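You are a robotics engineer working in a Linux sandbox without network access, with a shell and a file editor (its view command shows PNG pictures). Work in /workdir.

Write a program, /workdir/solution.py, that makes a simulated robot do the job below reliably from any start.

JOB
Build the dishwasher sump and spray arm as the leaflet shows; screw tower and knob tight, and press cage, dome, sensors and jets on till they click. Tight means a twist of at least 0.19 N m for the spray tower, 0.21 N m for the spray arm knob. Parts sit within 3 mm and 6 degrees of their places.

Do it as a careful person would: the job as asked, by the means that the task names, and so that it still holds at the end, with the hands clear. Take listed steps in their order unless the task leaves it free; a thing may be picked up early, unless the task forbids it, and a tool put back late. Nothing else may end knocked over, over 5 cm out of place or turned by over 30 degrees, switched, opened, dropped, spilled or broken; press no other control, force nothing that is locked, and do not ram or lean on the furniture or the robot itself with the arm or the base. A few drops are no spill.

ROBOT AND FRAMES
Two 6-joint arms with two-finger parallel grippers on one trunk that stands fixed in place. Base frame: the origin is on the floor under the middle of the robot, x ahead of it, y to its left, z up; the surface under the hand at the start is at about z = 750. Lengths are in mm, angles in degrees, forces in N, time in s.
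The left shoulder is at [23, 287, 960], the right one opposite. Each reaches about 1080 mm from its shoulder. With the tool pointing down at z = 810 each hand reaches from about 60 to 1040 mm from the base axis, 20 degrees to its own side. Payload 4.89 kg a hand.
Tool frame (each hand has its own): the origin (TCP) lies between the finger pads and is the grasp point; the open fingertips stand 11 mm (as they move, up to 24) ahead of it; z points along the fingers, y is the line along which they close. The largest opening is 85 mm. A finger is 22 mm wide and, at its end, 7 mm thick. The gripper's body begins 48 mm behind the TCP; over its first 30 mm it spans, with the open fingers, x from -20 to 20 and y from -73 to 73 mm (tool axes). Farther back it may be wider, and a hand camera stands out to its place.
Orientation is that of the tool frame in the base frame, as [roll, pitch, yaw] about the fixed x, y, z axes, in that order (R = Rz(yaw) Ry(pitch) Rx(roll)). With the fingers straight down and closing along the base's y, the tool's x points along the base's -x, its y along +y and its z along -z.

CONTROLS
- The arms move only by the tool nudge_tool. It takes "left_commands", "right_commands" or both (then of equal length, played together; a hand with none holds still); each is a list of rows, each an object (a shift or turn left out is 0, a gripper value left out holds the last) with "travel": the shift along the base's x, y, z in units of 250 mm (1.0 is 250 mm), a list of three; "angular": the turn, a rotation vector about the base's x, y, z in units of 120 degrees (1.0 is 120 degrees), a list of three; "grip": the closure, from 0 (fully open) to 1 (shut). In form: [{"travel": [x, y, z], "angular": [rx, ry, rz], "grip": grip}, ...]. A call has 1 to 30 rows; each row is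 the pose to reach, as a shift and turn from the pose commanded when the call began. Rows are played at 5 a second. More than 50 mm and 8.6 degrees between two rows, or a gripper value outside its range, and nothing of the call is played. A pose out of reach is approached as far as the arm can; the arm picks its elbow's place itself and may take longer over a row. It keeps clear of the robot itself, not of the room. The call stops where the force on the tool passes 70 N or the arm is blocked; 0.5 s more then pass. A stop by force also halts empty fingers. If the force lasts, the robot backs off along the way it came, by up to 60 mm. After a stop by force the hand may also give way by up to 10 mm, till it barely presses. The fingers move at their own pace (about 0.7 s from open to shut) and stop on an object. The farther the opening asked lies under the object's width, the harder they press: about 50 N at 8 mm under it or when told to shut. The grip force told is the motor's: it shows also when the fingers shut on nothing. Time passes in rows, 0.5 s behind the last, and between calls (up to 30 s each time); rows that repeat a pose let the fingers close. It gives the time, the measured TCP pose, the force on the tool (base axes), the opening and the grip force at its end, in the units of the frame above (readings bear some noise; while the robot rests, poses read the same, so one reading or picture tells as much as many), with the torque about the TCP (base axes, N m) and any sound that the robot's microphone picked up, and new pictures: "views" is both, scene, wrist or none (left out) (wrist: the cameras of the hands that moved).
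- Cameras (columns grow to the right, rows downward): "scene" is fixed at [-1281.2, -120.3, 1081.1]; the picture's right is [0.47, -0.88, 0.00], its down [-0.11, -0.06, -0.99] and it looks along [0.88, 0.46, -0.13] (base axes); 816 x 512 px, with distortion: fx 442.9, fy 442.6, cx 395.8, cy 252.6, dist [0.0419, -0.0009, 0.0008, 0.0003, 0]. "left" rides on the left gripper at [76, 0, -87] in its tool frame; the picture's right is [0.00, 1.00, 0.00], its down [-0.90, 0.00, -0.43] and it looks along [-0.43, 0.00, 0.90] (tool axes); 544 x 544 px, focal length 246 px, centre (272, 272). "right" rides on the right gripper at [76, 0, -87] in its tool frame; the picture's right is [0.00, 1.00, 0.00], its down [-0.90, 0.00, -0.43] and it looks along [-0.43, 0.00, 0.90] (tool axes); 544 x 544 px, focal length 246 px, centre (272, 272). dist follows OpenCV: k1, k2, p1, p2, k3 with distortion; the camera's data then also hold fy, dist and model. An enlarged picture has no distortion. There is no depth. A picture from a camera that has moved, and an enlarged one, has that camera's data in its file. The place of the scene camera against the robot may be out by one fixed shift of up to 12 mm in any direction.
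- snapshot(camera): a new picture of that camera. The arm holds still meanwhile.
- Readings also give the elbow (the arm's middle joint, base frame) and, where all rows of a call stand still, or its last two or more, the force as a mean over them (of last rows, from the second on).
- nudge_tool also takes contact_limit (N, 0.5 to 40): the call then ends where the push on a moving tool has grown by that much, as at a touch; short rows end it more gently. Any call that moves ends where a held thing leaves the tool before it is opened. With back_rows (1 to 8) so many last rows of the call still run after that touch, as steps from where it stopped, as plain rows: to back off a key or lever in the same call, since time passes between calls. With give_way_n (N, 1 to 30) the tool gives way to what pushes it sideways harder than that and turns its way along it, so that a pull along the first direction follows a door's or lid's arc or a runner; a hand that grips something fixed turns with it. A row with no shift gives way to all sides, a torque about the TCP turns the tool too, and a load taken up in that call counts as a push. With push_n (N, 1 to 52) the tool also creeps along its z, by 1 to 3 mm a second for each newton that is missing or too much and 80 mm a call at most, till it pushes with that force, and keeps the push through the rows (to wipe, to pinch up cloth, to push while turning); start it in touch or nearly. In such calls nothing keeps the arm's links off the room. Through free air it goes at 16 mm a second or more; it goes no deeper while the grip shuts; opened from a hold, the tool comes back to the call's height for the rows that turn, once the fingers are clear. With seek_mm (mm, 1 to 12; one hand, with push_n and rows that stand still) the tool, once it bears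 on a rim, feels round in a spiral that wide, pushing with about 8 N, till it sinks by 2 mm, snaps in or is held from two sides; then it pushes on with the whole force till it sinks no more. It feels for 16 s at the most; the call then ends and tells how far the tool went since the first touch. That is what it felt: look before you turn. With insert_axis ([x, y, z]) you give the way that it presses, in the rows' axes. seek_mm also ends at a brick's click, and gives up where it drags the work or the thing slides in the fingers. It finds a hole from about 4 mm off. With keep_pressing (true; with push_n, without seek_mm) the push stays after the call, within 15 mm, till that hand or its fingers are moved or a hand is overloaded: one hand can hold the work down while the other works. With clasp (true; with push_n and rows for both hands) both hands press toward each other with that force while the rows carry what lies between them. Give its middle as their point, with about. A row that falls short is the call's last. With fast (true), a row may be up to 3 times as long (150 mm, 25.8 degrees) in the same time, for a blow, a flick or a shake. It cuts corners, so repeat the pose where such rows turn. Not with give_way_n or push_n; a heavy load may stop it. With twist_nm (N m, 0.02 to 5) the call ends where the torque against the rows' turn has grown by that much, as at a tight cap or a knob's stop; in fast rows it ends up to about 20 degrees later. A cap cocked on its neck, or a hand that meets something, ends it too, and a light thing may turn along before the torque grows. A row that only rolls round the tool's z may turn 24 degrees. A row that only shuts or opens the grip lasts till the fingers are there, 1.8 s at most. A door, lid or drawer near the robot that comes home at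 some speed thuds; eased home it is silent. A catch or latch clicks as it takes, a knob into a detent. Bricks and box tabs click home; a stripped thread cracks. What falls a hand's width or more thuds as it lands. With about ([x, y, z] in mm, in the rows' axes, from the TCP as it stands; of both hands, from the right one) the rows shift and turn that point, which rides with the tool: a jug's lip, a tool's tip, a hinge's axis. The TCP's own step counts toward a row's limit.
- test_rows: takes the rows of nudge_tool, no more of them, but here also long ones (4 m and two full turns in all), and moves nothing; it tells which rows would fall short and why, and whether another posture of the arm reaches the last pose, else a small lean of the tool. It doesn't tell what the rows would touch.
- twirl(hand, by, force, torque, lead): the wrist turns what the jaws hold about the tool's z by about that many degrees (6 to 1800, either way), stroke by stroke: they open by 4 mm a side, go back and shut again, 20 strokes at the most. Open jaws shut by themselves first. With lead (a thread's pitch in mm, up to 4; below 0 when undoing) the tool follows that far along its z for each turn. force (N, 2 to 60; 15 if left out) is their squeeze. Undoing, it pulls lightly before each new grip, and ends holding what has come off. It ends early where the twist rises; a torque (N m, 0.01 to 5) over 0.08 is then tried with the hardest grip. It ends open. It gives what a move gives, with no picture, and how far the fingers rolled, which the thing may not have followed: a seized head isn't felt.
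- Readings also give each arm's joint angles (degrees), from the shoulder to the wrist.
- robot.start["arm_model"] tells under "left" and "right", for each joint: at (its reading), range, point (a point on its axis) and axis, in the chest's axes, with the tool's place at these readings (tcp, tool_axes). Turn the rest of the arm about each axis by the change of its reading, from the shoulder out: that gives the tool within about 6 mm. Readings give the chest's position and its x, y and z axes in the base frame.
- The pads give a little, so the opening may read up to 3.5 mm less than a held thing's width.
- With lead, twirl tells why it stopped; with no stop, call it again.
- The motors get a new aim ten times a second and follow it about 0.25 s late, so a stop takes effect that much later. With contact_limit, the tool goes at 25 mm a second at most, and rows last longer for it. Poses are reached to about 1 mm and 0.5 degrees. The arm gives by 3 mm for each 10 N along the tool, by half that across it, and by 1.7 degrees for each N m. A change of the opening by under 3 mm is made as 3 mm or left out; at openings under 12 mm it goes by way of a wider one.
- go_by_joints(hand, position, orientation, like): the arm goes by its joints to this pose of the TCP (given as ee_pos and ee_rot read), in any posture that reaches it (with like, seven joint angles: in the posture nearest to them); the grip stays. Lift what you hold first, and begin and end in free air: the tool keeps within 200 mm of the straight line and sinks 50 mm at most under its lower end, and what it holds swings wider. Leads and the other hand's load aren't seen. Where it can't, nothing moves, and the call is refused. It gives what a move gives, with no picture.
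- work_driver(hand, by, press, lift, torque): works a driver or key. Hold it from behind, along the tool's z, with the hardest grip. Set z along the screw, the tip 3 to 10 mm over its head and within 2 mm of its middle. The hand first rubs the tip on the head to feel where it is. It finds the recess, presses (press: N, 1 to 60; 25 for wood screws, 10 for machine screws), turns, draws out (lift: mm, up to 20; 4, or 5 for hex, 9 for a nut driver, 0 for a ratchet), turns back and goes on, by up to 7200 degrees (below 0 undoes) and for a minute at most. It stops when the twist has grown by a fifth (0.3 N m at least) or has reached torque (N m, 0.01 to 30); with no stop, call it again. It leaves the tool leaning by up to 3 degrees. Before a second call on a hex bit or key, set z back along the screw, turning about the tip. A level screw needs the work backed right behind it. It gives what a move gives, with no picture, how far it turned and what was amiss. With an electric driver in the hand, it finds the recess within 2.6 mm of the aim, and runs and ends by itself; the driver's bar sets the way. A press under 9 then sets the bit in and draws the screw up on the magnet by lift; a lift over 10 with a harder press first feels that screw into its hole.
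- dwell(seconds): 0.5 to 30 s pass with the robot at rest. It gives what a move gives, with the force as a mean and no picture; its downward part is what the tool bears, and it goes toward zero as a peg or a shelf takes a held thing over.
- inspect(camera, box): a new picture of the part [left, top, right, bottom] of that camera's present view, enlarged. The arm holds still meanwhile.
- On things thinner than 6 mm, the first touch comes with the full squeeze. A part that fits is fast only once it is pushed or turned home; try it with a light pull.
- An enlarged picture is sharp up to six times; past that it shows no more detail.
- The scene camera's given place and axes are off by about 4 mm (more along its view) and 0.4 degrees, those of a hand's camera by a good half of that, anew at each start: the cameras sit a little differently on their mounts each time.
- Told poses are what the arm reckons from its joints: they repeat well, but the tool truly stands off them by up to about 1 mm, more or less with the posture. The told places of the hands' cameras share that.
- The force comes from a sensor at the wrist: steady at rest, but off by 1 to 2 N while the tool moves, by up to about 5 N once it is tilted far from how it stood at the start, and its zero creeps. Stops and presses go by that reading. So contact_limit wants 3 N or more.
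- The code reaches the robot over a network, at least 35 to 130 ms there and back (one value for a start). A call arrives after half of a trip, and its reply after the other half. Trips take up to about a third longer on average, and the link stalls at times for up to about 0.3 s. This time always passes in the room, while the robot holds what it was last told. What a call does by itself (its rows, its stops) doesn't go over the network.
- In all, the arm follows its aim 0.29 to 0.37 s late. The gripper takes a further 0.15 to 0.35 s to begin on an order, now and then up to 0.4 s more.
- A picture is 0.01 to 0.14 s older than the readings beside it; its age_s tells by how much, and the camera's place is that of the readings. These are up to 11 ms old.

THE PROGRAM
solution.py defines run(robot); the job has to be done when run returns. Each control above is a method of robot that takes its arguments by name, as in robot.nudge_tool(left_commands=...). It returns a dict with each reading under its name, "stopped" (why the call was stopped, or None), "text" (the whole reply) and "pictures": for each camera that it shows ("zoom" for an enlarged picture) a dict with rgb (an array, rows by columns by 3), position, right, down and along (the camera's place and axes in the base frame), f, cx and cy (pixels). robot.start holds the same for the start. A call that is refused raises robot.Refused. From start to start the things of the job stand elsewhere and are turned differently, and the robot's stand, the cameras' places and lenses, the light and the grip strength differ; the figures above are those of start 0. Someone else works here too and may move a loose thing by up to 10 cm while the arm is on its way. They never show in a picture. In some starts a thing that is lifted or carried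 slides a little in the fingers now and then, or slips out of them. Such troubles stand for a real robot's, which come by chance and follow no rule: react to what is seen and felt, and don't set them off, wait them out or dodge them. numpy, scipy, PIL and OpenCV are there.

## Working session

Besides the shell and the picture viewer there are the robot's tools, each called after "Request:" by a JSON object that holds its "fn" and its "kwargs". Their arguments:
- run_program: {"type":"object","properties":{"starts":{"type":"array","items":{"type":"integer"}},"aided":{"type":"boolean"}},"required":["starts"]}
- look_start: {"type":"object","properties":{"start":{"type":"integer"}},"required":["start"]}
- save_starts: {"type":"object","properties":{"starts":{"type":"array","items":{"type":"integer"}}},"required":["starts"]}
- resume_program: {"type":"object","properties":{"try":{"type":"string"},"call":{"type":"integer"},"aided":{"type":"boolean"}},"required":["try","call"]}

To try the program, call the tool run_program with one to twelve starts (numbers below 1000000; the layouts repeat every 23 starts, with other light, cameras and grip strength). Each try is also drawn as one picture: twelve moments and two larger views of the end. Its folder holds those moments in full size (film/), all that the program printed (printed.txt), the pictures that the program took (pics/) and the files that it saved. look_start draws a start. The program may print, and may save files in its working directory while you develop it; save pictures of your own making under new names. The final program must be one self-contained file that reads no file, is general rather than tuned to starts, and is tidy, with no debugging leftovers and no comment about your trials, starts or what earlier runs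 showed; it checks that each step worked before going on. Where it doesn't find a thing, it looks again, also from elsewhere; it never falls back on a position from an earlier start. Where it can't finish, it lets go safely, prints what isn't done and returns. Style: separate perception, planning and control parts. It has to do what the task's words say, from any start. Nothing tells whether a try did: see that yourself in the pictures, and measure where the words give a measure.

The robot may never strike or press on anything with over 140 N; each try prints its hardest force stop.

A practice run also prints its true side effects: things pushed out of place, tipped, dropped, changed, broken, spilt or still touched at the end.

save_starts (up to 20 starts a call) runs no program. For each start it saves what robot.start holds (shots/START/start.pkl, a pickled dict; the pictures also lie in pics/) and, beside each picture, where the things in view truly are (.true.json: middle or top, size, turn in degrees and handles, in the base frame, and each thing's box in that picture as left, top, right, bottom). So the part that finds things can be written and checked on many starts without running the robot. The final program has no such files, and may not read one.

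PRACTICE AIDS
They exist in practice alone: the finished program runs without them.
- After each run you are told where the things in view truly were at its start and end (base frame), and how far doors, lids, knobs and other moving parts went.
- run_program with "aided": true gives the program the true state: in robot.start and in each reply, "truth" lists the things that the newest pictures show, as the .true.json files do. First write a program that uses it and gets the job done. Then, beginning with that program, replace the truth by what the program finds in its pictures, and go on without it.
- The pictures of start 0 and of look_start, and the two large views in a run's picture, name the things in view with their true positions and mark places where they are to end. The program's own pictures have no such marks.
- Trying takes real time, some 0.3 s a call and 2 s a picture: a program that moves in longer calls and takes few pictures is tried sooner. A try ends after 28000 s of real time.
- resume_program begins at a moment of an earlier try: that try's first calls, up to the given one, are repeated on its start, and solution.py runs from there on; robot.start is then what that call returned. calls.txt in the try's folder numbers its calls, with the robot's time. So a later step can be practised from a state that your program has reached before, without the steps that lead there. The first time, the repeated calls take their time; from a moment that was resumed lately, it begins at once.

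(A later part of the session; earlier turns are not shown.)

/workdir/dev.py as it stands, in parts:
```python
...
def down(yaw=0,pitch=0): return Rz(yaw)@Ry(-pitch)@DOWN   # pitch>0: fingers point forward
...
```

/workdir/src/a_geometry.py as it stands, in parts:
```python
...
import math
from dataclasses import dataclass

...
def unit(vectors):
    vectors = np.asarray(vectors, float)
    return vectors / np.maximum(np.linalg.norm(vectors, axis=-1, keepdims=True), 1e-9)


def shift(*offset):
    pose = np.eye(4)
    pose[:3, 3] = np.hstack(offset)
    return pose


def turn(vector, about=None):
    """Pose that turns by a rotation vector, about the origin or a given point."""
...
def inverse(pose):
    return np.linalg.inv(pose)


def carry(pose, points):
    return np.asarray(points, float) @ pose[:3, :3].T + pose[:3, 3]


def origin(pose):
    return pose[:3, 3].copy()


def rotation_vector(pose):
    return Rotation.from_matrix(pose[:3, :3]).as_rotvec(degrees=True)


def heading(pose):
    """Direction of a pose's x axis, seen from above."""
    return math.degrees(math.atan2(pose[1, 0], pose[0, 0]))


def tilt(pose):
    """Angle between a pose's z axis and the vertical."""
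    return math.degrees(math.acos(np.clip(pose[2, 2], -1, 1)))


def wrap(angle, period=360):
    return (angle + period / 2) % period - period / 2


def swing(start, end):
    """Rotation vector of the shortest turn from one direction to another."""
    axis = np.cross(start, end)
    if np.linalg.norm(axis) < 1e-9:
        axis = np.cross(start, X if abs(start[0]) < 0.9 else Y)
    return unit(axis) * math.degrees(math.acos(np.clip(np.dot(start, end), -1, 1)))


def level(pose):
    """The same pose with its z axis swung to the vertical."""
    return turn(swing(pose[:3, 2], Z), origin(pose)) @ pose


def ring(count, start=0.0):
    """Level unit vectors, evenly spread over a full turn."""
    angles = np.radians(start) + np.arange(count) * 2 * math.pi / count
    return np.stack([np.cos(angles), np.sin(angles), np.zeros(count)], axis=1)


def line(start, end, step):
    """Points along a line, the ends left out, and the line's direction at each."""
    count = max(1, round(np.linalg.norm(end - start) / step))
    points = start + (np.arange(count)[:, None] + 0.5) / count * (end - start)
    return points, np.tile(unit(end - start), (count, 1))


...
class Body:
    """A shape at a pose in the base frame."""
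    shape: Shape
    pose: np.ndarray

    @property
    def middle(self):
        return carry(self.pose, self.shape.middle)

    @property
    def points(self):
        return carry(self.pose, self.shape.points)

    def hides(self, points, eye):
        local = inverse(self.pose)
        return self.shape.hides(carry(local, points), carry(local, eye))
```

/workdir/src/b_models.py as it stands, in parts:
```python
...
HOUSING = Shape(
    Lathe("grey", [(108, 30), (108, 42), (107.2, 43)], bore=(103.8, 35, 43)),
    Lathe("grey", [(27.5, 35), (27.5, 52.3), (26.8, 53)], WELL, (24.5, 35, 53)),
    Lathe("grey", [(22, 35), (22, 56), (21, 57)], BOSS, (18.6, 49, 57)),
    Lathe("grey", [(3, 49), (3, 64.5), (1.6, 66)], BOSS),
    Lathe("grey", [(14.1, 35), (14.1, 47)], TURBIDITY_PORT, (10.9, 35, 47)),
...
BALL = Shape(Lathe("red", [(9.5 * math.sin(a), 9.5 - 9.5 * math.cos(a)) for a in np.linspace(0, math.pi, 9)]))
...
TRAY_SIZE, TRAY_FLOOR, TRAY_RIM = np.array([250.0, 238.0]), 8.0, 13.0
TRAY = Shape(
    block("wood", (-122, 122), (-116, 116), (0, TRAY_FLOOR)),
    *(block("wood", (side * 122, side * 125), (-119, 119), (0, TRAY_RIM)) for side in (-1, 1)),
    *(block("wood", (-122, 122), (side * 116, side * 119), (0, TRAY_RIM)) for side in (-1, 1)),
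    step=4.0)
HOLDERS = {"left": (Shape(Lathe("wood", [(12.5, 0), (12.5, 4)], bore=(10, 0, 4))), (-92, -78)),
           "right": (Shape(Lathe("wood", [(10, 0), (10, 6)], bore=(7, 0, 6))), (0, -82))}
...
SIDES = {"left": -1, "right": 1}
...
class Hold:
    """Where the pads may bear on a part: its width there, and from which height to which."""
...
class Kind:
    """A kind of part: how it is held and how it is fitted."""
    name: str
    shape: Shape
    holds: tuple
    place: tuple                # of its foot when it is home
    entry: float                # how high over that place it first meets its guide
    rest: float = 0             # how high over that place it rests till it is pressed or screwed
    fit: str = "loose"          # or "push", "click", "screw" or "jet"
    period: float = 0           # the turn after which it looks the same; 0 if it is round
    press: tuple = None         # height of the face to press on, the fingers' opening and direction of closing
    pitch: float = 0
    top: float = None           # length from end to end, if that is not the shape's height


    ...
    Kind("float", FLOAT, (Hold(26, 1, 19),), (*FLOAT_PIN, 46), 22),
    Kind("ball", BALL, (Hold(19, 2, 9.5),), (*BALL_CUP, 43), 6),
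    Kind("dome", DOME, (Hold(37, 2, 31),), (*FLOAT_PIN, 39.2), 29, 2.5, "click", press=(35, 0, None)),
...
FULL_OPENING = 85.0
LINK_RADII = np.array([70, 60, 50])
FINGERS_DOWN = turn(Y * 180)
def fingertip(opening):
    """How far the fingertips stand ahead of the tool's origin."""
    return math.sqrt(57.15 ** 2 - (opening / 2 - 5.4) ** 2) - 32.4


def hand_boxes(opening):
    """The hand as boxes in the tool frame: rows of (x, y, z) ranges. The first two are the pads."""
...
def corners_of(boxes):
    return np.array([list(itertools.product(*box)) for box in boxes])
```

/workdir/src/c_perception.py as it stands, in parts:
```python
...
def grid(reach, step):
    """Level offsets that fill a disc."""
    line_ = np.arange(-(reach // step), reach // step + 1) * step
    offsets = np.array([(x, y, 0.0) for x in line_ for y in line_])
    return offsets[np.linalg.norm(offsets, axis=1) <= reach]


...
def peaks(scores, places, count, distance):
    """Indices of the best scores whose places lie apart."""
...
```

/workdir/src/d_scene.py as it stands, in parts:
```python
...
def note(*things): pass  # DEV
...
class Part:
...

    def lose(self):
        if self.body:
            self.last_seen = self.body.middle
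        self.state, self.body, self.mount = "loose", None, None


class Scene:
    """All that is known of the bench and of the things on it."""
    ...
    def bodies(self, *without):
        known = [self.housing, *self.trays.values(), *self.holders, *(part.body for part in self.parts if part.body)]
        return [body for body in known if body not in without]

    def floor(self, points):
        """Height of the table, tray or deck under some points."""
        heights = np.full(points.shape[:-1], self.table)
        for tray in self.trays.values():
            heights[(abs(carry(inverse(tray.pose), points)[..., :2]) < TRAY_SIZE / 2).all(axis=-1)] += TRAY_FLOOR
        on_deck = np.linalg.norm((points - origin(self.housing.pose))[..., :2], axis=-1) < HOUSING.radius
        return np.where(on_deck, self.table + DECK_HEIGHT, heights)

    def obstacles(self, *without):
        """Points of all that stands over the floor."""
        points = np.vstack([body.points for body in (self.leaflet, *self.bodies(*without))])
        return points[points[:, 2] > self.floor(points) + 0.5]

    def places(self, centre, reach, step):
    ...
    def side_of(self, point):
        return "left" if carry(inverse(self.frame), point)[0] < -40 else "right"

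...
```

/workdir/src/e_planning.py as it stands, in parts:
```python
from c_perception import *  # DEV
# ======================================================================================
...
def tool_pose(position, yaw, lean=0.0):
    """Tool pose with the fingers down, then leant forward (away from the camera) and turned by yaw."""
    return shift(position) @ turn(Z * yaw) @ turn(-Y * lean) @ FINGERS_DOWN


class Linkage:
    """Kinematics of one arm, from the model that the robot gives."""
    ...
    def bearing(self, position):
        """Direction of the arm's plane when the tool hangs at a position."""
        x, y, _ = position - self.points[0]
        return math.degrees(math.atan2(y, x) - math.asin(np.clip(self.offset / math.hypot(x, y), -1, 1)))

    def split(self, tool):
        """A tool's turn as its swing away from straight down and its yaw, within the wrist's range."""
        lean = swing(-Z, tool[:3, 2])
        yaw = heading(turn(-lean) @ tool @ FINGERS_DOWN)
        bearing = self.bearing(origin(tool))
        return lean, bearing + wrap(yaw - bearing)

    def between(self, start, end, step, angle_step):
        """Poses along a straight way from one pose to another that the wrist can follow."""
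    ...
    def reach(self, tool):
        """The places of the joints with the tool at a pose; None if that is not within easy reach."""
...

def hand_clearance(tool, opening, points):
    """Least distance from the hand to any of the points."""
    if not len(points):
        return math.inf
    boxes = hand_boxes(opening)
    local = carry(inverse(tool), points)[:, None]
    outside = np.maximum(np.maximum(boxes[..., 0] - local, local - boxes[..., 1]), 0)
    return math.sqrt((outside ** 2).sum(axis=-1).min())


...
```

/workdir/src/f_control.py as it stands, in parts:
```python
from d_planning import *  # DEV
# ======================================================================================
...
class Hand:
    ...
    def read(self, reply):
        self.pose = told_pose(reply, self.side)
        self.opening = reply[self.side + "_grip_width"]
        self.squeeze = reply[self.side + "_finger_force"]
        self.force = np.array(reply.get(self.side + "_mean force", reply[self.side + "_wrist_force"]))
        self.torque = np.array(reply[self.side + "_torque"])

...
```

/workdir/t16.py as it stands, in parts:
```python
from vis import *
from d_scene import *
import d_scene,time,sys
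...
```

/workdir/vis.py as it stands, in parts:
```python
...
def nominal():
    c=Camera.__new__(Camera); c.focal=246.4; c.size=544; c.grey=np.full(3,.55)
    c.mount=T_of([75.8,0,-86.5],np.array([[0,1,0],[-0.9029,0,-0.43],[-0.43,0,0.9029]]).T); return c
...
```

```bash
cd /workdir
export OMP_NUM_THREADS=1 OPENBLAS_NUM_THREADS=1; (python3 t16.py > tmp/t16.out 2>&1 &) 
python3 - <<'EOF'
p='src/e_planning.py'; t=open(p).read()
t=t.replace('from c_perception import *','from d_scene import *')
t=t[:t.index('def hand_clearance')]
t+='''def swept_boxes(width, opening, margin):
    """The room that the hand takes as it shuts from an opening to a width, with a margin on its outer sides."""
    shut, wide = hand_boxes(width + 0.8), hand_boxes(opening)
    boxes = np.stack([np.minimum(shut, wide)[..., 0], np.maximum(shut, wide)[..., 1]], axis=-1)
    growth = np.tile([[-margin, margin], [-margin, margin], [0, 1.2]], (len(boxes), 1, 1))
    growth[0:6:2, 1, 1] = growth[1:6:2, 1, 0] = 0
    growth[6:] = (-4, 4)
    return boxes + growth


def rise_over(tool, boxes, points):
    """How far boxes that are lowered from above stop over a tool pose, as they meet the first of some points."""
    up = np.where(abs(tool[2, :3]) < 1e-6, 1e-6, tool[2, :3])
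    steps = (carry(inverse(tool), points) / up).T[..., None]
    near, far = np.sort(boxes / up[:, None], axis=-1).T
    enter, leave = (steps - far[:, None]).max(axis=0), (steps - near[:, None]).min(axis=0)
    return leave[enter < leave].max(initial=-math.inf)


def contact(tool, width, ends):
    """How many mm of the line between two points lie well on the pads."""
    x, _, z = carry(inverse(tool), line(*ends, 0.5)[0]).T
    inset = np.minimum(11 - abs(x), 18.5 - abs(z - fingertip(width) + 18.5))
    return float(np.clip(inset / 3, 0, 1).mean() * np.linalg.norm(ends[1] - ends[0]))


@dataclass
class Grip:
    """How a part sits in the hand."""
    pose: np.ndarray            # of the part, in the tool frame
    width: float
    opening: float              # to come and to go with
    direct: bool = True         # whether it can be seated like this; if not, it is put down to be taken anew


class Planner:
    """Finds poses and ways for one arm that keep it clear of all that is in the scene."""

    def __init__(self, scene, linkage, camera):
        self.scene, self.linkage, self.camera = scene, linkage, camera
        self.failed = []

    def nearby(self, centre, reach, *without):
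        points = self.scene.obstacles(*without)
        return points[np.linalg.norm((points - centre)[:, :2], axis=1) < reach]

    def rise(self, tool, boxes, points):
        """How much higher than a pose the hand has to stay; below 0 if there is room to spare."""
        corners = carry(tool, corners_of(boxes))
        return max(rise_over(tool, boxes, points), (self.scene.floor(corners) - corners[..., 2]).max())

    def wall_gap(self, tool, opening, joints):
        wall = inverse(self.scene.wall)
        gap = carry(wall @ tool, corners_of(hand_boxes(opening)))[..., 0].min() - 5
        return gap if joints is None else min(gap, (carry(wall, joints[3:])[:, 0] - LINK_RADII).min())

    def is_free(self, tool, opening):
        """Whether the arm reaches a pose with its links clear of wall, bench, leaflet and trunk."""
        if self.wall_gap(tool, opening, None) < 0:
            return False
        joints = self.linkage.reach(tool)
        if joints is None or self.wall_gap(tool, opening, joints) < 0:
            return False
        links = joints[3:]
        room = np.min([links[:, 2] - self.scene.table - 70, -carry(inverse(self.scene.leaflet.pose), links)[:, 1],
                       np.hypot(*links[:, :2].T) - TRUNK_RADIUS], axis=0)
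        return bool((room > LINK_RADII).all())

    def awkwardness(self, tool, yaw):
        """What it costs to be turned away from a yaw, to lean, and to come near a pose that failed."""
        lean, own = self.linkage.split(tool)
        tried = sum(np.linalg.norm(origin(tool) - origin(pose)) < 15
                    and np.linalg.norm(rotation_vector(tool @ inverse(pose))) < 20 for pose in self.failed)
        return abs(wrap(own - yaw)) / 150 + np.linalg.norm(lean) / 15 + 3 * tried

    def route(self, start, end, opening, load=None):
        """Corners of a way: up, across at a safe height and clear of the wall, and down. The load is a held body."""
        boxes = swept_boxes(0, opening, 8)
        if load:
            points = carry(inverse(start), load.points)
            boxes = np.vstack([boxes, [np.column_stack([points.min(axis=0) - 8, points.max(axis=0) + 8])]])
        height = max(start[2, 3], end[2, 3])
        corners = [shift(Z * (height - pose[2, 3])) @ pose for pose in (start, end)]
        lack = -min(self.wall_gap(pose, opening, self.linkage.reach(pose))
                    for pose in self.linkage.between(*corners, 60, 15))
        if lack > 3:
            corners[1:1] = [shift(self.scene.wall[:3, 0] * (lack + 5)) @ pose for pose in corners]
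        poses = [pose for pair in zip(corners, corners[1:]) for pose in self.linkage.between(*pair, 15, 8)]
        points = self.scene.obstacles(load)
        rise = max(self.rise(pose, boxes, points) + 8 for pose in poses)
        lowest = min(carry(pose, corners_of(boxes))[..., 2].min() for pose in poses)
        rise = max(rise, self.scene.table + TRAVEL_HEIGHT - lowest, 0)
        return [shift(Z * rise) @ pose for pose in corners] + [end]

    def viewpoint(self, point, height, opening, slant=0, yaw=None):
        """A tool pose from which the camera sees a point from a height, slanting toward a yaw; None if there is none."""
        yaw = self.scene.forward if yaw is None else yaw
        points, boxes = self.nearby(point, 400), swept_boxes(0, opening, 10)
        options = []
        for angle, lean in itertools.product(yaw + np.arange(0, 360, 15), (0, 15, 30, -15)):
            sight = turn(Z * angle)[:3, :3] @ (-math.tan(math.radians(max(slant, lean))), 0, 1)
            tool = tool_pose(point + height * sight, angle, lean)
            tool = shift(-tool[:3, :3] @ origin(self.camera.mount)) @ tool
            options.append((self.awkwardness(tool, yaw), tool))
        best, least = None, math.inf
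        for cost, tool in sorted(options, key=lambda option: option[0]):
            if cost >= least:
                break
            rise = max(0, self.rise(tool, boxes, points) + 12)
            tool = shift(Z * rise) @ tool
            if cost + rise / 15 < least and self.is_free(tool, opening):
                best, least = tool, cost + rise / 15
        return best

    def best_put(self, grip, poses, points, yaw, most):
        """Of some poses for a held part, the one that suits the hand best.

        Gives its cost, the tool's pose, and how much higher (`most` at most) the hand has to let go.
        """
        boxes = swept_boxes(grip.width, grip.opening, 1.2)
        options = [(self.awkwardness(tool, yaw), tool) for tool in (pose @ inverse(grip.pose) for pose in poses)]
        best = (math.inf, None, 0)
        for cost, tool in sorted(options, key=lambda option: option[0]):
            if cost >= best[0]:
                break
            rise = max(0, self.rise(tool, boxes, points))
            if rise <= most and cost + rise < best[0] and self.is_free(shift(Z * rise) @ tool, grip.opening):
                best = (cost + rise, tool, rise)
        return best

    def seat(self, part, grip, points=None, most=None):
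        """How to bring a held part to its place: as best_put."""
        home, kind = self.scene.home(part), part.kind
        points = self.nearby(origin(home), 200, part.body) if points is None else points
        yaw = self.scene.forward
        if kind.fit == "screw":
            yaw = self.linkage.bearing(origin(home)) + STROKE
        if kind.fit == "jet":
            yaw = heading(home) + 180 * (part.place[0] < 0)
        first = 0 if kind.period else yaw - heading(home @ inverse(grip.pose) @ FINGERS_DOWN)
        poses = [home @ turn(Z * angle) for angle in first + np.arange(0, 360, kind.period or 15)]
        return self.best_put(grip, poses, points, yaw, kind.rest + 4 if most is None else most)

    def free_spots(self, part):
        """The points of the nearer tray that lie farthest from all else."""
        tray = self.scene.trays[self.scene.side_of(part.body.middle)]
        spots = carry(tray.pose, grid(120, 10) + Z * TRAY_FLOOR)
        spots = spots[(abs(carry(inverse(tray.pose), spots)[:, :2]) < TRAY_SIZE / 2 - 30).all(axis=1)]
        points = self.nearby(origin(tray.pose), 200, part.body)[::5]
        room = np.array([np.linalg.norm((points - spot_)[:, :2], axis=1).min() for spot_ in spots])
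        return [spots[index] for index in peaks(room, spots, 6, 25) if room[index] > part.kind.shape.radius + 8]

    def set_down(self, part, grip, spots, points):
        """How to put a held part down on a free spot, upright if it can be, else on its side: as best_put."""
        shape, best = part.kind.shape, (math.inf, None, 0)
        axis = unit(grip.pose[:3, 2] * (1, 0, 1))
        if abs(grip.pose[1, 2]) > 0.5:
            attitudes = [(10, tool_pose((0, 0, 0), 0, 0) @ grip.pose)]
        else:
            stand = math.degrees(math.atan2(axis[0], -axis[2]))
            leans = [(0, stand), (2, stand - math.copysign(shape.tipping / 2, stand)),
                     (10, wrap(stand + 90)), (10, wrap(stand - 90))]
            attitudes = [(cost, tool_pose((0, 0, 0), 0, lean) @ grip.pose) for cost, lean in leans if -75 <= lean <= 55]
        for penalty, pose in attitudes:
            pose = shift(-carry(pose, shape.middle)) @ pose
            pose = shift(-Z * carry(pose, shape.points)[:, 2].min()) @ pose
            for order, spot_ in enumerate(spots):
                if penalty + order / 4 < best[0]:
                    poses = [shift(spot_) @ turn(Z * angle) @ pose for angle in self.scene.forward + np.arange(0, 360, 30)]
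                    cost, tool, rise = self.best_put(grip, poses, points, self.scene.forward, 5 if penalty > 5 else 2)
                    if cost + penalty + order / 4 < best[0]:
                        best = (cost + penalty + order / 4, tool, rise)
        return best

    def holds(self, part):
        """The ways to set the pads on a part: its pose, a hold, the line of contact, how low to reach, and the yaws."""
        kind, pose = part.kind, part.body.pose
        upright = tilt(pose) < 12 or kind.shape is BALL
        if upright or tilt(pose) > 168:
            pose = turn(swing(pose[:3, 2], Z if upright else -Z), part.body.middle) @ pose
        along = math.degrees(math.atan2(pose[1, 2], pose[0, 2]))
        for hold in kind.holds:
            ends = carry(pose, [(*hold.at, hold.low), (*hold.at, hold.high)])
            if hold.closing is not None:
                closing = pose @ turn(Z * hold.closing)
                yaws = [heading(closing) - 90, heading(closing) + 90] if abs(closing[2, 0]) < 0.2 else []
            elif abs(pose[2, 2]) > 0.999:
                yaws = self.scene.forward + np.arange(0, 360, 15)
            else:
                yaws = [along, along + 180]
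            yield pose, hold.width, ends, ends[:, 2].min() - 7 * math.hypot(*pose[:2, 2]), yaws
        if abs(pose[2, 2]) < 0.6 and not kind.shape.wide:
            points = carry(pose, kind.shape.points[kind.shape.points[:, 2] <= kind.top])
            axis = unit(pose[:3, 2] * (1, 1, 0))
            spread = (points - part.body.middle) @ axis
            middle = part.body.middle + axis * (spread.min() + spread.max()) / 2
            if np.ptp(spread) < FULL_OPENING - 15:
                yield pose, np.ptp(spread), [middle - 5 * Z, middle + 3 * Z], middle[2] - 7, [along - 90, along + 90]

    def grips(self, part, leans):
        """Tool poses at a part, each with its cost, the grip and the line of contact, the cheapest first."""
        options = []
        for pose, width, ends, lowest, yaws in self.holds(part):
            for yaw, lean, slide in itertools.product(yaws, leans, (0, -4, 4, -8, 8)):
                tool = tool_pose(np.mean(ends, axis=0), yaw, lean) @ shift(0, 0, 6 - fingertip(width))
                corner = carry(tool, [(x, 0, fingertip(width)) for x in (-11, 11)])[:, 2].min()
                tool = shift(slide * ring(1, yaw)[0] + Z * (lowest - corner)) @ tool
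                cost = self.awkwardness(tool, self.scene.forward) + abs(slide) / 5
                options += [(cost + (6 - play) / 2, tool, pose, width, min(width + 2 * play, FULL_OPENING), ends)
                            for play in (6, 4, 2.5)]
        return sorted(options, key=lambda option: option[0])

    def pick(self, part):
        """The tool's pose and the grip to take a part with; None if there is none."""
        direct = tilt(part.body.pose) < 12 or part.kind.shape is BALL
        return direct and self.best_grip(part, True) or self.best_grip(part, False)

    def best_grip(self, part, direct):
        kind = part.kind
        others = self.nearby(part.body.middle, 250, part.body)
        spots = [] if direct else self.free_spots(part)
        at_goal = self.nearby(origin(self.scene.home(part)) if direct else part.body.middle, 200 if direct else 450,
                              part.body)
        leans = range(-75, 51, 15) if not direct else (0,) if kind.fit == "screw" else range(-45, 46, 15)
        best, least = None, math.inf
        for cost, tool, pose, width, opening, ends in self.grips(part, leans):
            if cost >= least:
                break
            if direct and kind.fit == "screw" and np.linalg.norm(carry(inverse(tool), ends[0])[:2]) > 0.5:
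                continue
            if self.wall_gap(tool, opening, None) < 0:
                continue
            own = carry(pose, kind.shape.points[kind.shape.points[:, 2] <= kind.top])
            tool = shift(Z * max(0, self.rise(tool, swept_boxes(width, opening, 2.5), np.vstack([own, others])))) @ tool
            enough = min(np.linalg.norm(ends[1] - ends[0]) - 1.5, 11)
            if contact(tool, width, ends) < 2.5 or not self.is_free(tool, opening):
                continue
            grip = Grip(inverse(tool) @ pose, width, opening, direct)
            if direct:
                extra, _, rise = self.seat(part, grip, at_goal, 25)
                lifts = [(extra - lift, lift) for lift in np.linspace(max(0, rise - 4), rise, 3)]
            else:
                lifts = [(self.set_down(part, grip, spots, at_goal)[0], 0)]
            for extra, lift in lifts:
                raised = shift(Z * lift) @ tool
                touch = contact(raised, width, ends)
                total = cost + extra + 12 * max(0, 1 - touch / enough) ** 2
                if touch >= 2.5 and total < least:
                    best, least = (raised, Grip(inverse(raised) @ pose, width, opening, direct)), total
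        note("grip", kind.name, least, best and (best[1].opening, self.linkage.split(best[0])[1], np.linalg.norm(self.linkage.split(best[0])[0]), origin(best[1].pose)))  # DEV
        return best
'''
open(p,'w').write(t)
p='src/b_models.py'; t=open(p).read()
t=t.replace('LINK_RADII = np.array([70, 60, 50])','LINK_RADII, TRUNK_RADIUS = np.array([70, 60, 50]), 150\nTRAVEL_HEIGHT, STROKE = 90, 150')
t=t.replace("top: float = None           # length from end to end, if that is not the shape's height","top: float = math.inf       # what stands over this height is too slight to be in the way")
open(p,'w').write(t)
EOF
sed -i 's/from d_planning/from e_planning/' src/f_control.py
cat > t17.py <<'EOF'
from vis import *
from e_planning import *
import e_planning,time,sys
def load(s):
    D=pickle.load(open(f'tmp/scene{s}.pkl','rb')); sc=Scene(Body(HOUSING,D['H'])); sc.wall=D['wall']
    sc.trays={k:Body(TRAY,p) for k,p in D['trays'].items()}
    sc.holders=[Body(HOLDERS[k][0],p) for k,p in zip(('right','left'),D['holders'])]
    for p,q in zip(sc.parts,D['parts']): p.body=None if q is None else Body(p.kind.shape,q)
    S=pickle.load(open(f'shots/{s%23}/start.pkl','rb')); chest=shift(S['chest position']); chest[:3,:3]=np.array(S['chest axes']).T
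    return sc,{k:Planner(sc,Linkage(S['arm_model'][k],chest),nominal()) for k in SIDES}
def desc(pl,T):
    lean,yaw=pl.linkage.split(T); return f'yaw{wrap(yaw-pl.scene.forward):5.0f} lean{lean@-ring(1,yaw+90)[0]:4.0f}'
def job(s,verbose=False):
    sc,P=load(s); out=[]; log=[]
    e_planning.note=lambda *a: log.append(a)
    for p in sc.parts:
        for k in range(4):
            if not p.body: out.append(f'{s} {p.kind.name} missing'); break
            pl=P[sc.side_of(p.body.middle)]; t0=time.time()
            v=pl.viewpoint(p.body.middle,200,50); r=pl.pick(p); t=time.time()-t0
            if not r or v is None: out.append(f'{s} {p.kind.name} NO PLAN view {v is not None} t{t:.0f} tilt {tilt(p.body.pose):.0f} at {carry(inverse(sc.frame),p.body.middle)}'); break
            T,g=r; c=log[-1][2]
            if g.direct: _,U,rise=pl.seat(p,g)
            else: _,U,rise=pl.set_down(p,g,pl.free_spots(p),pl.nearby(p.body.middle,450,p.body))
            if verbose or c>4 or t>6 or not g.direct: out.append(f'{s} {p.kind.name:13s} t{t:4.1f} cost{c:5.1f} tilt{tilt(p.body.pose):4.0f} {desc(pl,T)} play {(g.opening-g.width)/2:.1f} w{g.width:.0f} foot{carry(g.pose,(0,0,-0))-Z*fingertip(g.width)} -> {desc(pl,U)} rise {rise:.1f} tilt {tilt(U@g.pose):.0f}')
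            if g.direct: break
            p.body.pose=U@g.pose
            if tilt(p.body.pose)<20: p.body.pose=level(p.body.pose)
        p.mount=shift(p.place); p.state='done'; p.body=Body(p.kind.shape,sc.home(p))
    return '\n'.join(out)
if __name__=='__main__':
    from multiprocessing import Pool
    cv2.setNumThreads(0)
    if len(sys.argv)==2: print(job(int(sys.argv[1]),True))
    else: print('\n'.join(x for x in Pool(2).map(job,list(map(int,sys.argv[1:])) or range(92,115),1) if x))
EOF
time python3 t17.py 112
```

```text
Still running in the background as job /tmp/bash_jobs.1000/534ffeffe98c (pid 3901).
```

```bash
cd /workdir; kill -- -$(cat /tmp/bash_jobs.1000/534ffeffe98c/pid); cat tmp/t16.out; ps aux | grep python | head
```

```text
agent     3905  0.0  0.0      0     0 ?        Z    20:57   0:00 [python3.13] <defunct>
agent     3910 66.1  0.0      0     0 ?        Z    20:57   6:40 [python3.13] <defunct>
agent     3911 70.2  0.0      0     0 ?        Z    20:57   7:05 [python3.13] <defunct>
agent     3934  0.0  0.0   4320  2632 ?        S    21:07   0:00 grep python
```

```bash
cd /workdir; export OMP_NUM_THREADS=1 OPENBLAS_NUM_THREADS=1; cat > t18.py <<'EOF'
from t17 import *
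import cProfile,pstats
sc,P=load(112); e_planning.note=print
p=sc.parts[0]; pl=P['left']
t0=time.time(); v=pl.viewpoint(p.body.middle,200,50); print(time.time()-t0,v is not None)
t0=time.time(); G=pl.grips(p,range(-45,46,15)); print(time.time()-t0,len(G))
c,tool,pose,w,o,ends=G[0]; print(c,desc(pl,tool),origin(tool),w,o)
own=carry(pose,p.kind.shape.points); others=pl.nearby(p.body.middle,250,p.body); B=swept_boxes(w,o,2.5)
t0=time.time(); print(len(others),pl.rise(tool,B,own),pl.rise(tool,B,others),time.time()-t0)
t0=time.time(); print(contact(tool,w,ends),pl.is_free(tool,o),time.time()-t0, pl.linkage.reach(tool))
g=Grip(inverse(tool)@pose,w,o); t0=time.time(); print(pl.seat(p,g,None,25),time.time()-t0)
EOF
timeout 100 python3 t18.py
```

```text
0.035807132720947266 True
0.08709263801574707 2520
0.0 yaw    0 lean   0 [725.65 269.96 783.45] 26 38
8500 0.1448907882554522 0.1448907882554522 0.00847482681274414
16.50000000000005 True 0.0019147396087646484 [[  60.08  420.19  960.  ]
 [  56.71  282.22  960.  ]
 [ 334.29  406.53 1284.42]
 [ 628.64  399.4  1025.61]
 [ 625.56  272.47 1025.61]
 [ 725.49  269.97  925.59]]
(np.float64(1.8947806286936006e-16), array([[ -0.71,   0.71,   0.  , 647.68],
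       [  0.71,   0.71,  -0.  , 112.63],
       [ -0.  ,  -0.  ,  -1.  , 821.45],
       [  0.  ,   0.  ,   0.  ,   1.  ]]), 0) 0.016876220703125
```

```bash
cd /workdir; export OMP_NUM_THREADS=1 OPENBLAS_NUM_THREADS=1; sed -i 's/e_planning.note=lambda \*a: log.append(a)/e_planning.note=lambda *a: (log.append(a), verbose and print(time.process_time(),a[1:3],flush=True))/' t17.py; timeout 120 python3 t17.py 112
```

```text
0.47999731 ('float', np.float64(1.8947806286936006e-16))
11.608029987 ('ball', np.float64(9.085959908618483))
12.261880737 ('dome', np.float64(0.20000000000000037))
12.851839796 ('cage', np.float64(0.3))
41.226294548 ('heat sensor', np.float64(14.31342801513442))
```

```bash
cd /workdir; export OMP_NUM_THREADS=1 OPENBLAS_NUM_THREADS=1; python3 - <<'EOF'
p='src/d_scene.py'; t=open(p).read()
t=t.replace('''        """Points of all that stands over the floor."""
        points = np.vstack([body.points for body in (self.leaflet, *self.bodies(*without))])
        return points[points[:, 2] > self.floor(points) + 0.5]
''','''        """The topmost points of all that stands over the floor."""
        points = np.vstack([body.points[body.shape.normals @ body.pose[2, :3] > -0.3]
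                            for body in (self.leaflet, *self.bodies(*without))])
        points = points[points[:, 2] > self.floor(points) + 0.5]
        points = points[np.argsort(-points[:, 2])]
        return points[np.unique(points[:, :2] // 2 @ (1, 10000), return_index=True)[1]]
''')
open(p,'w').write(t)
p='src/b_models.py'; t=open(p).read()
t=t.replace('(Hold(19, 2, 9.5),)','(Hold(19, 3.5, 9.5),)')
t=t.replace('''    return np.array([list(itertools.product(*box)) for box in boxes])''','''    return boxes[:, (0, 1, 2), list(itertools.product((0, 1), repeat=3))]''')
open(p,'w').write(t)

p='src/e_planning.py'; t=open(p).read()
t=t[:t.index('class Planner:')]
t+='''class Planner:
    """Finds poses and ways for one arm that keep it clear of all that is in the scene."""

    def __init__(self, scene, linkage, camera):
        self.scene, self.linkage, self.camera = scene, linkage, camera
        self.failed = []

    def rise(self, tool, boxes, points):
        """How much higher than a pose the hand has to stay to be clear of the floor and of some points."""
        corners = carry(tool, corners_of(boxes)).reshape(-1, 3)
        (left, front, low), (right, back, _) = corners.min(axis=0), corners.max(axis=0)
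        x, y, z = points.T
        near = points[(z > low) & (x > left) & (x < right) & (y > front) & (y < back)]
        return max(0, rise_over(tool, boxes, near), (self.scene.floor(corners) - corners[:, 2]).max())

    def wall_gap(self, tool, opening, joints=None):
        wall = inverse(self.scene.wall)
        gap = carry(wall @ tool, corners_of(hand_boxes(opening)))[..., 0].min() - 5
        return gap if joints is None else min(gap, (carry(wall, joints[3:])[:, 0] - LINK_RADII).min())

    def is_free(self, tool, opening):
        """Whether the arm reaches a pose with its links clear of wall, bench, leaflet and trunk."""
        joints = self.linkage.reach(tool) if self.wall_gap(tool, opening) > 0 else None
        if joints is None or self.wall_gap(tool, opening, joints) < 0:
            return False
        links = joints[3:]
        room = np.min([links[:, 2] - self.scene.table - 50, -carry(inverse(self.scene.leaflet.pose), links)[:, 1],
                       np.hypot(*links[:, :2].T) - TRUNK_RADIUS], axis=0)
        return bool((room > LINK_RADII).all())

    def awkwardness(self, tool, yaw):
        """What it costs to be turned away from a yaw, to lean, and to come near a pose that has failed."""
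        lean, own = self.linkage.split(tool)
        tried = sum(np.linalg.norm(origin(tool) - origin(pose)) < 15
                    and np.linalg.norm(rotation_vector(tool @ inverse(pose))) < 20 for pose in self.failed)
        return abs(wrap(own - yaw)) / 150 + np.linalg.norm(lean) / 15 + 3 * tried

    def route(self, start, end, opening, load=None):
        """Corners of a way: up, across at a safe height and clear of the wall, and down. The load is a held body."""
        boxes = hand_boxes(opening)
        if load:
            points = carry(inverse(start), load.points)
            boxes = np.vstack([boxes, [np.column_stack([points.min(axis=0), points.max(axis=0)])]])
        boxes += (-8, 8)
        height = max(start[2, 3], end[2, 3])
        corners = [shift(Z * (height - pose[2, 3])) @ pose for pose in (start, end)]
        lack = -min(self.wall_gap(pose, opening, self.linkage.reach(pose))
                    for pose in self.linkage.between(*corners, 60, 15))
        if lack > 3:
            corners[1:1] = [shift(self.scene.wall[:3, 0] * (lack + 5)) @ pose for pose in corners]
        poses = [pose for pair in zip(corners, corners[1:]) for pose in self.linkage.between(*pair, 15, 8)]
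        points = self.scene.obstacles(load)
        lowest = min(carry(pose, corners_of(boxes))[..., 2].min() for pose in poses)
        rise = max(self.scene.table + TRAVEL_HEIGHT - lowest, *(self.rise(pose, boxes, points) for pose in poses))
        return [shift(Z * rise) @ pose for pose in corners] + [end]

    def cheapest(self, tools, yaw, boxes, points, opening, most, limit=math.inf):
        """Of some tool poses the free one that costs least, if under a limit: its cost, the pose, and its rise."""
        best = (limit, None, 0)
        for cost, tool in sorted(((self.awkwardness(tool, yaw), tool) for tool in tools), key=lambda pair: pair[0]):
            if cost >= best[0]:
                break
            rise = self.rise(tool, boxes, points)
            cost += 4 * rise / most
            if rise <= most and cost < best[0] and self.is_free(shift(Z * rise) @ tool, opening):
                best = (cost, tool, rise)
        return best

    def viewpoint(self, point, height, opening, slant=0, yaw=None):
        """A tool pose from which the camera sees a point from a height, slanting toward a yaw; None if there is none."""
        yaw = self.scene.forward if yaw is None else yaw
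        tools = []
        for angle, lean in itertools.product(yaw + np.arange(0, 360, 15), (0, 15, 30, -15)):
            sight = turn(Z * angle)[:3, :3] @ (-math.tan(math.radians(max(slant, lean))), 0, 1)
            tool = tool_pose(point + height * sight, angle, lean)
            tools.append(shift(-tool[:3, :3] @ origin(self.camera.mount)) @ tool)
        _, tool, rise = self.cheapest(tools, yaw, hand_boxes(opening) + (-12, 12), self.scene.obstacles(), opening, 120)
        return None if tool is None else shift(Z * rise) @ tool

    def put(self, grip, poses, points, yaw, most, limit=math.inf):
        """Of some poses for a held part, the one that suits the hand best, as `cheapest` gives it."""
        boxes = swept_boxes(grip.width, grip.opening, 1.2)
        return self.cheapest([pose @ inverse(grip.pose) for pose in poses], yaw, boxes, points, grip.opening, most, limit)

    def seat(self, part, grip, points, most):
        """How to bring a held part to its place."""
        home, kind = self.scene.home(part), part.kind
        yaw = self.scene.forward
        if kind.fit == "screw":
            yaw = self.linkage.bearing(origin(home)) + STROKE
        if kind.fit == "jet":
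            yaw = heading(home) + 180 * (part.place[0] < 0)
        first = 0 if kind.period else yaw - self.linkage.split(home @ inverse(grip.pose))[1]
        poses = [home @ turn(Z * angle) for angle in first + np.arange(0, 360, kind.period or 15)]
        return self.put(grip, poses, points, yaw, most)

    def free_spots(self, part, points):
        """The places of the nearer tray that lie farthest from some points."""
        tray = self.scene.trays[self.scene.side_of(part.body.middle)]
        spots = grid(120, 10) + Z * TRAY_FLOOR
        spots = carry(tray.pose, spots[(abs(spots[:, :2]) < TRAY_SIZE / 2 - 30).all(axis=1)])
        room = np.array([np.hypot(*(points - place)[:, :2].T).min() for place in spots])
        return [spots[index] for index in peaks(room, spots, 6, 25) if room[index] > part.kind.shape.radius + 8]

    def set_down(self, part, grip, spots, points, limit=math.inf):
        """How to put a held part down on a free spot: upright if it can be, else on its side."""
        shape, best = part.kind.shape, (limit, None, 0)
        for penalty, lean in resting_leans(shape, grip.pose):
            pose = tool_pose((0, 0, 0), self.scene.forward, lean) @ grip.pose
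            pose = shift(-carry(pose, shape.middle)) @ pose
            pose = shift(-Z * carry(pose, shape.points)[:, 2].min()) @ pose
            for extra, place in zip(penalty + np.arange(len(spots)) / 4, spots):
                if extra + abs(lean) / 15 < best[0]:
                    poses = [shift(place) @ turn(Z * angle) @ pose for angle in range(0, 360, 30)]
                    cost, tool, rise = self.put(grip, poses, points, self.scene.forward,
                                                5 if tilt(pose) > 45 else 2, best[0] - extra)
                    best = best if tool is None else (cost + extra, tool, rise)
        return best

    def holds(self, part):
        """The ways to set the pads on a part: its pose, the width, the line of contact, how low to reach, the yaws."""
        kind, pose = part.kind, part.body.pose
        if part.upright or tilt(pose) > 168:
            pose = turn(swing(pose[:3, 2], Z if part.upright else -Z), part.body.middle) @ pose
        along = math.degrees(math.atan2(pose[1, 2], pose[0, 2]))
        for hold in kind.holds:
            ends = carry(pose, [(*hold.at, hold.low), (*hold.at, hold.high)])
            if hold.closing is not None:
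                closing = pose @ turn(Z * hold.closing)
                yaws = [heading(closing) - 90, heading(closing) + 90] if abs(closing[2, 0]) < 0.2 else []
            elif abs(pose[2, 2]) > 0.999:
                yaws = self.scene.forward + np.arange(0, 360, 15)
            else:
                yaws = [along, along + 180]
            yield pose, hold.width, ends, ends[:, 2].min() - 7 * math.hypot(*pose[:2, 2]), yaws
        spread = (carry(pose, kind.solid) - part.body.middle) @ ring(1, along)[0]
        if abs(pose[2, 2]) < 0.6 and np.ptp(spread) < FULL_OPENING - 15:
            middle = part.body.middle + ring(1, along)[0] * (spread.min() + spread.max()) / 2
            yield pose, np.ptp(spread), [middle - 5 * Z, middle + 3 * Z], middle[2] - 7, [along - 90, along + 90]

    def grips(self, part, direct):
        """Tool poses at a part, the cheapest first, each with the least cost to come, a grip and a line of contact."""
        leans, slides = range(-45, 46, 15) if direct else range(-75, 51, 15), (0, -4, 4, -8, 8)
        if direct and part.kind.fit == "screw":
            leans, slides = (0,), (0,)
        options = []
        for pose, width, ends, lowest, yaws in self.holds(part):
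            for yaw, lean, slide in itertools.product(yaws, leans, slides):
                tool = tool_pose(np.mean(ends, axis=0), yaw, lean) @ shift(0, 0, 6 - fingertip(width))
                corner = carry(tool, [(x, 0, fingertip(width)) for x in (-11, 11)])[:, 2].min()
                tool = shift(slide * ring(1, yaw)[0] + Z * (lowest - corner)) @ tool
                cost = self.awkwardness(tool, self.scene.forward) + abs(slide) / 5
                to_come = abs(lean) / 15 if direct else min(
                    (penalty + abs(rest) / 15 for penalty, rest in resting_leans(part.kind.shape, inverse(tool) @ pose)),
                    default=math.inf)
                options += [(cost + (6 - play) / 2, to_come, tool, ends,
                             Grip(inverse(tool) @ pose, width, min(width + 2 * play, FULL_OPENING), direct))
                            for play in (6, 4, 2.5)]
        return sorted(options, key=lambda option: option[0] + option[1])

    def best_grip(self, part, direct):
        """The tool's pose and the grip to take a part with, to seat it or else to put it down; None if there is none."""
        points = self.scene.obstacles(part.body)
        spots = [] if direct else self.free_spots(part, points)
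        best, least, seats = None, math.inf, {}
        for cost, to_come, tool, ends, grip in self.grips(part, direct):
            if cost + to_come >= least:
                break
            if self.wall_gap(tool, grip.opening) < 0:
                continue
            boxes = swept_boxes(grip.width, grip.opening, 2.5)
            rise = max(self.rise(tool, boxes, points), self.rise(tool, boxes, carry(tool @ grip.pose, part.kind.solid)))
            tool, grip = grip.raised(tool, rise)
            if cost + to_come + weakness(tool, grip.width, ends) >= least or not self.is_free(tool, grip.opening):
                continue
            if direct:
                key = (grip.opening, *grip.pose[:3, 0 if part.kind.period else 2:].round(1).ravel())
                extra, seat, rise = seats[key] = seats.get(key) or self.seat(part, grip, points, 30)
                choices = [(extra + (rise - lift), *grip.raised(tool, lift))
                           for lift in np.linspace(max(0, rise - 3.5), rise, 3)]
            else:
                extra, seat, _ = self.set_down(part, grip, spots, points, least - cost)
                choices = [(extra, tool, grip)]
            for extra, tool, grip in choices if seat is not None else ():
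                if cost + extra + weakness(tool, grip.width, ends) < least:
                    best, least = (tool, grip), cost + extra + weakness(tool, grip.width, ends)
        note("grip", part.kind.name, least, best and (best[1].opening, self.linkage.split(best[0])[1], np.linalg.norm(self.linkage.split(best[0])[0]), origin(best[1].pose)))  # DEV
        return best

    def pick(self, part):
        return part.upright and self.best_grip(part, True) or self.best_grip(part, False)
'''
old=t[t.index('def contact('):t.index('class Planner:')]
new='''def weakness(tool, width, ends):
    """The cost of a grip that has too little of the line between two points well on its pads."""
    x, _, z = carry(inverse(tool), line(*ends, 0.5)[0]).T
    inset = np.minimum(11 - abs(x), 18.5 - abs(z - fingertip(width) + 18.5))
    length = np.linalg.norm(ends[1] - ends[0])
    held = np.clip(inset / 3, 0, 1).mean() * length
    return 16 * max(0, 1 - held / min(length - 1.5, 11)) ** 2 if held > 2 else math.inf


def resting_leans(shape, pose):
    """The leans of the hand at which a part, held at a pose in the tool frame, can be put down; each with a cost."""
    if abs(pose[1, 2]) > 0.5:
        return [(10, 0)]
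    stand = math.degrees(math.atan2(pose[0, 2], -pose[2, 2]))
    leans = [(0, stand), (3, stand - math.copysign(shape.tipping / 2, stand)),
             (10, wrap(stand + 90)), (10, wrap(stand - 90))]
    return [(cost, lean) for cost, lean in leans if -75 <= lean <= 55]


@dataclass
class Grip:
    """How a part sits in the hand."""
    pose: np.ndarray            # of the part, in the tool frame
    width: float
    opening: float              # to come and to go with
    direct: bool                # whether it can be seated like this; if not, it is put down to be taken anew

    def raised(self, tool, rise):
        """The tool's pose and the grip, when the part is taken higher up."""
        higher = shift(Z * rise) @ tool
        return higher, replace(self, pose=inverse(higher) @ tool @ self.pose)


'''
t=t.replace(old,new)
open(p,'w').write(t)
p='src/a_geometry.py'; t=open(p).read()
t=t.replace('from dataclasses import dataclass','from dataclasses import dataclass, replace')
open(p,'w').write(t)
p='src/b_models.py'; t=open(p).read()
t=t.replace('''too slight to be in the way
''','''too slight to be in the way

    @property
    def solid(self):
        return self.shape.points[self.shape.points[:, 2] <= self.top]
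''')
open(p,'w').write(t)
p='src/d_scene.py'; t=open(p).read()
t=t.replace('''    def lose(self):''','''    @property
    def upright(self):
        return tilt(self.body.pose) < 12 or self.kind.shape is BALL

    def lose(self):''')
open(p,'w').write(t)
p='t17.py'; t=open(p).read()
t=t.replace('''if g.direct: _,U,rise=pl.seat(p,g)
            else: _,U,rise=pl.set_down(p,g,pl.free_spots(p),pl.nearby(p.body.middle,450,p.body))''','''pts=sc.obstacles(p.body)
            if g.direct: _,U,rise=pl.seat(p,g,pts,5)
            else: _,U,rise=pl.set_down(p,g,pl.free_spots(p,pts),pts)''').replace(", verbose and print(time.process_time(),a[1:3],flush=True)",",")
open(p,'w').write(t)
EOF
setsid nohup python3 t16.py > tmp/t16.out 2>&1 &
timeout 300 python3 t17.py 112
```

```text
112 float         t 0.1 cost  0.0 tilt   0 yaw    0 lean   0 play 6.0 w26 foot[-0.   -0.    1.14] -> yaw    0 lean   0 rise 0.0 tilt 0
112 ball          t 1.3 cost  8.7 tilt   0 yaw   60 lean  15 play 6.0 w19 foot[ 7.01 -0.    4.69] -> yaw    0 lean  15 rise 3.5 tilt 0
112 dome          t 0.2 cost  0.2 tilt   0 yaw    0 lean   0 play 6.0 w37 foot[ 0. -0.  2.] -> yaw  -30 lean   0 rise 0.0 tilt 0
112 cage          t 0.1 cost  0.0 tilt   0 yaw    0 lean   0 play 6.0 w32 foot[-0.   -0.    2.32] -> yaw    0 lean   0 rise 0.0 tilt 0
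112 heat sensor   t 0.6 cost 15.2 tilt 124 yaw   11 lean   0 play 6.0 w27 foot[ 8.   10.82 -9.98] -> yaw    0 lean   0 rise 0.0 tilt 124
112 heat sensor   t 0.1 cost 10.0 tilt 124 yaw   -0 lean   0 play 6.0 w27 foot[  0.    10.82 -15.03] -> yaw    0 lean   0 rise 0.0 tilt 124
112 heat sensor   t 0.1 cost 10.0 tilt 124 yaw    0 lean   0 play 6.0 w27 foot[  0.    10.82 -15.03] -> yaw    0 lean   0 rise 0.0 tilt 124
112 heat sensor   t 0.1 cost 10.0 tilt 124 yaw   -0 lean   0 play 6.0 w27 foot[  0.    10.82 -15.03] -> yaw    0 lean   0 rise 0.0 tilt 124
112 turbidity sensor t 0.1 cost  0.1 tilt   0 yaw    0 lean   0 play 6.0 w28 foot[-0.  -0.  10.5] -> yaw    9 lean   0 rise 0.0 tilt 0
112 screen        t 0.0 cost  0.7 tilt   0 yaw   90 lean   0 play 6.0 w40 foot[2.   0.   2.59] -> yaw    0 lean   0 rise 0.0 tilt 0
112 diverter disc t 0.2 cost  0.9 tilt   0 yaw    0 lean   0 play 6.0 w14 foot[-0.    0.    8.89] -> yaw    0 lean   0 rise 0.0 tilt 0
112 tower         t 0.0 cost  0.0 tilt   0 yaw    0 lean   0 play 6.0 w30 foot[ 0.  -0.  25.5] -> yaw -137 lean   0 rise 0.0 tilt 0
112 fine filter   t 0.6 cost  1.3 tilt   0 yaw    0 lean   0 play 6.0 w48 foot[ 0.   -0.   18.06] -> yaw   -0 lean   0 rise 0.0 tilt 0
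112 coarse filter t 0.2 cost  1.2 tilt   0 yaw   90 lean   0 play 6.0 w8 foot[ 0.    0.   36.21] -> yaw   90 lean   0 rise 0.0 tilt 0
112 bearing ring  t 0.2 cost  0.6 tilt   0 yaw    0 lean   0 play 6.0 w30 foot[0.   0.   1.13] -> yaw    0 lean   0 rise 0.0 tilt 0
112 spray arm     t 0.0 cost  1.2 tilt   0 yaw   90 lean   0 play 6.0 w44 foot[-0.    0.    2.08] -> yaw   90 lean   0 rise 0.0 tilt 0
112 knob          t 0.0 cost  0.0 tilt   0 yaw    0 lean   0 play 6.0 w32 foot[-0. -0.  6.] -> yaw -137 lean   0 rise 0.0 tilt 0
112 orange jet    t 0.2 cost  0.4 tilt   0 yaw   30 lean   0 play 6.0 w17 foot[-0.   -0.    1.18] -> yaw  -90 lean   0 rise 0.0 tilt 0
112 orange jet    t 3.3 cost  7.4 tilt   0 yaw    0 lean  15 play 6.0 w17 foot[-1.17  0.    5.11] -> yaw   90 lean  15 rise 0.0 tilt 0
112 blue jet      t 0.1 cost  0.2 tilt   0 yaw    0 lean   0 play 6.0 w17 foot[-0.   -0.    1.18] -> yaw  -90 lean   0 rise 0.0 tilt 0
112 blue jet      t 0.2 cost  1.0 tilt   0 yaw    0 lean   0 play 6.0 w17 foot[-4.   -0.    1.18] -> yaw   90 lean   0 rise 0.0 tilt 0
```

```bash
cd /workdir; export OMP_NUM_THREADS=1 OPENBLAS_NUM_THREADS=1; python3 - <<'EOF'
p='src/e_planning.py'; t=open(p).read()
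t=t.replace("return [(10, 0)]","return [(24, 0)]").replace("(10, wrap(stand + 90)), (10, wrap(stand - 90))]","(20, wrap(stand + 90)), (20, wrap(stand - 90))]").replace("return 16 * max","return 30 * max")
open(p,'w').write(t)
EOF
cat > t18.py <<'EOF'
from t17 import *
sc,P=load(112); e_planning.note=print
for p in sc.parts[:15]: p.mount=shift(p.place); p.state='done'; p.body=Body(p.kind.shape,sc.home(p))
p=sc.parts[15]; pl=P['left']; print([carry(inverse(sc.frame),q.body.middle) for q in sc.jets])
pts=sc.obstacles(p.body)
for c,tc,tool,ends,g in pl.grips(p,True)[:60:4]:
    B=swept_boxes(g.width,g.opening,2.5); r=pl.rise(tool,B,pts); T,g2=g.raised(tool,r)
    print(round(c,2),desc(pl,tool),g.opening,round(r,1),pl.is_free(T,g.opening),pl.seat(p,g2,pts,30)[::2])
EOF
timeout 100 python3 t18.py
```

```text
[array([175. ,  22. , 122.5]), array([-175.73,   -7.23,   15.5 ]), array([-256.2 ,  -27.55,   15.5 ]), array([-296.97, -131.34,    7.5 ])]
0.0 yaw    0 lean   0 29 66.2 True (np.float64(1.8947806286936006e-16), 0)
0.2 yaw  -30 lean   0 29 108.2 True (np.float64(5.691824327291765e-08), 0)
0.4 yaw  -60 lean   0 29 115.2 True (np.float64(1.8947806286936006e-16), 0)
0.6 yaw  -90 lean   0 29 109.2 True (np.float64(0.0), 0)
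0.8 yaw    0 lean   0 29 108.2 True (np.float64(9.858528889807321e-08), 0)
0.9 yaw   15 lean   0 29 108.2 True (np.float64(1.8947806286936006e-16), 0)
0.9 yaw  -15 lean   0 29 108.2 True (np.float64(3.789561257387201e-16), 0)
1.0 yaw  150 lean   0 29 108.2 True (np.float64(0.0), 0)
1.1 yaw   15 lean   0 25 108.2 True (np.float64(0.0), 0)
1.1 yaw  -45 lean   0 29 108.2 True (np.float64(3.789561257387201e-16), 0)
1.2 yaw   30 lean   0 25 108.2 True (np.float64(9.858528889807321e-08), 0)
1.2 yaw  -60 lean   0 29 108.2 True (np.float64(3.789561257387201e-16), 0)
1.3 yaw   75 lean   0 29 109.2 True (np.float64(0.0), 0)
1.3 yaw  -75 lean   0 29 109.6 True (np.float64(0.0), 0)
1.4 yaw  -60 lean   0 25 109.6 True (np.float64(1.8947806286936006e-16), 0)
```

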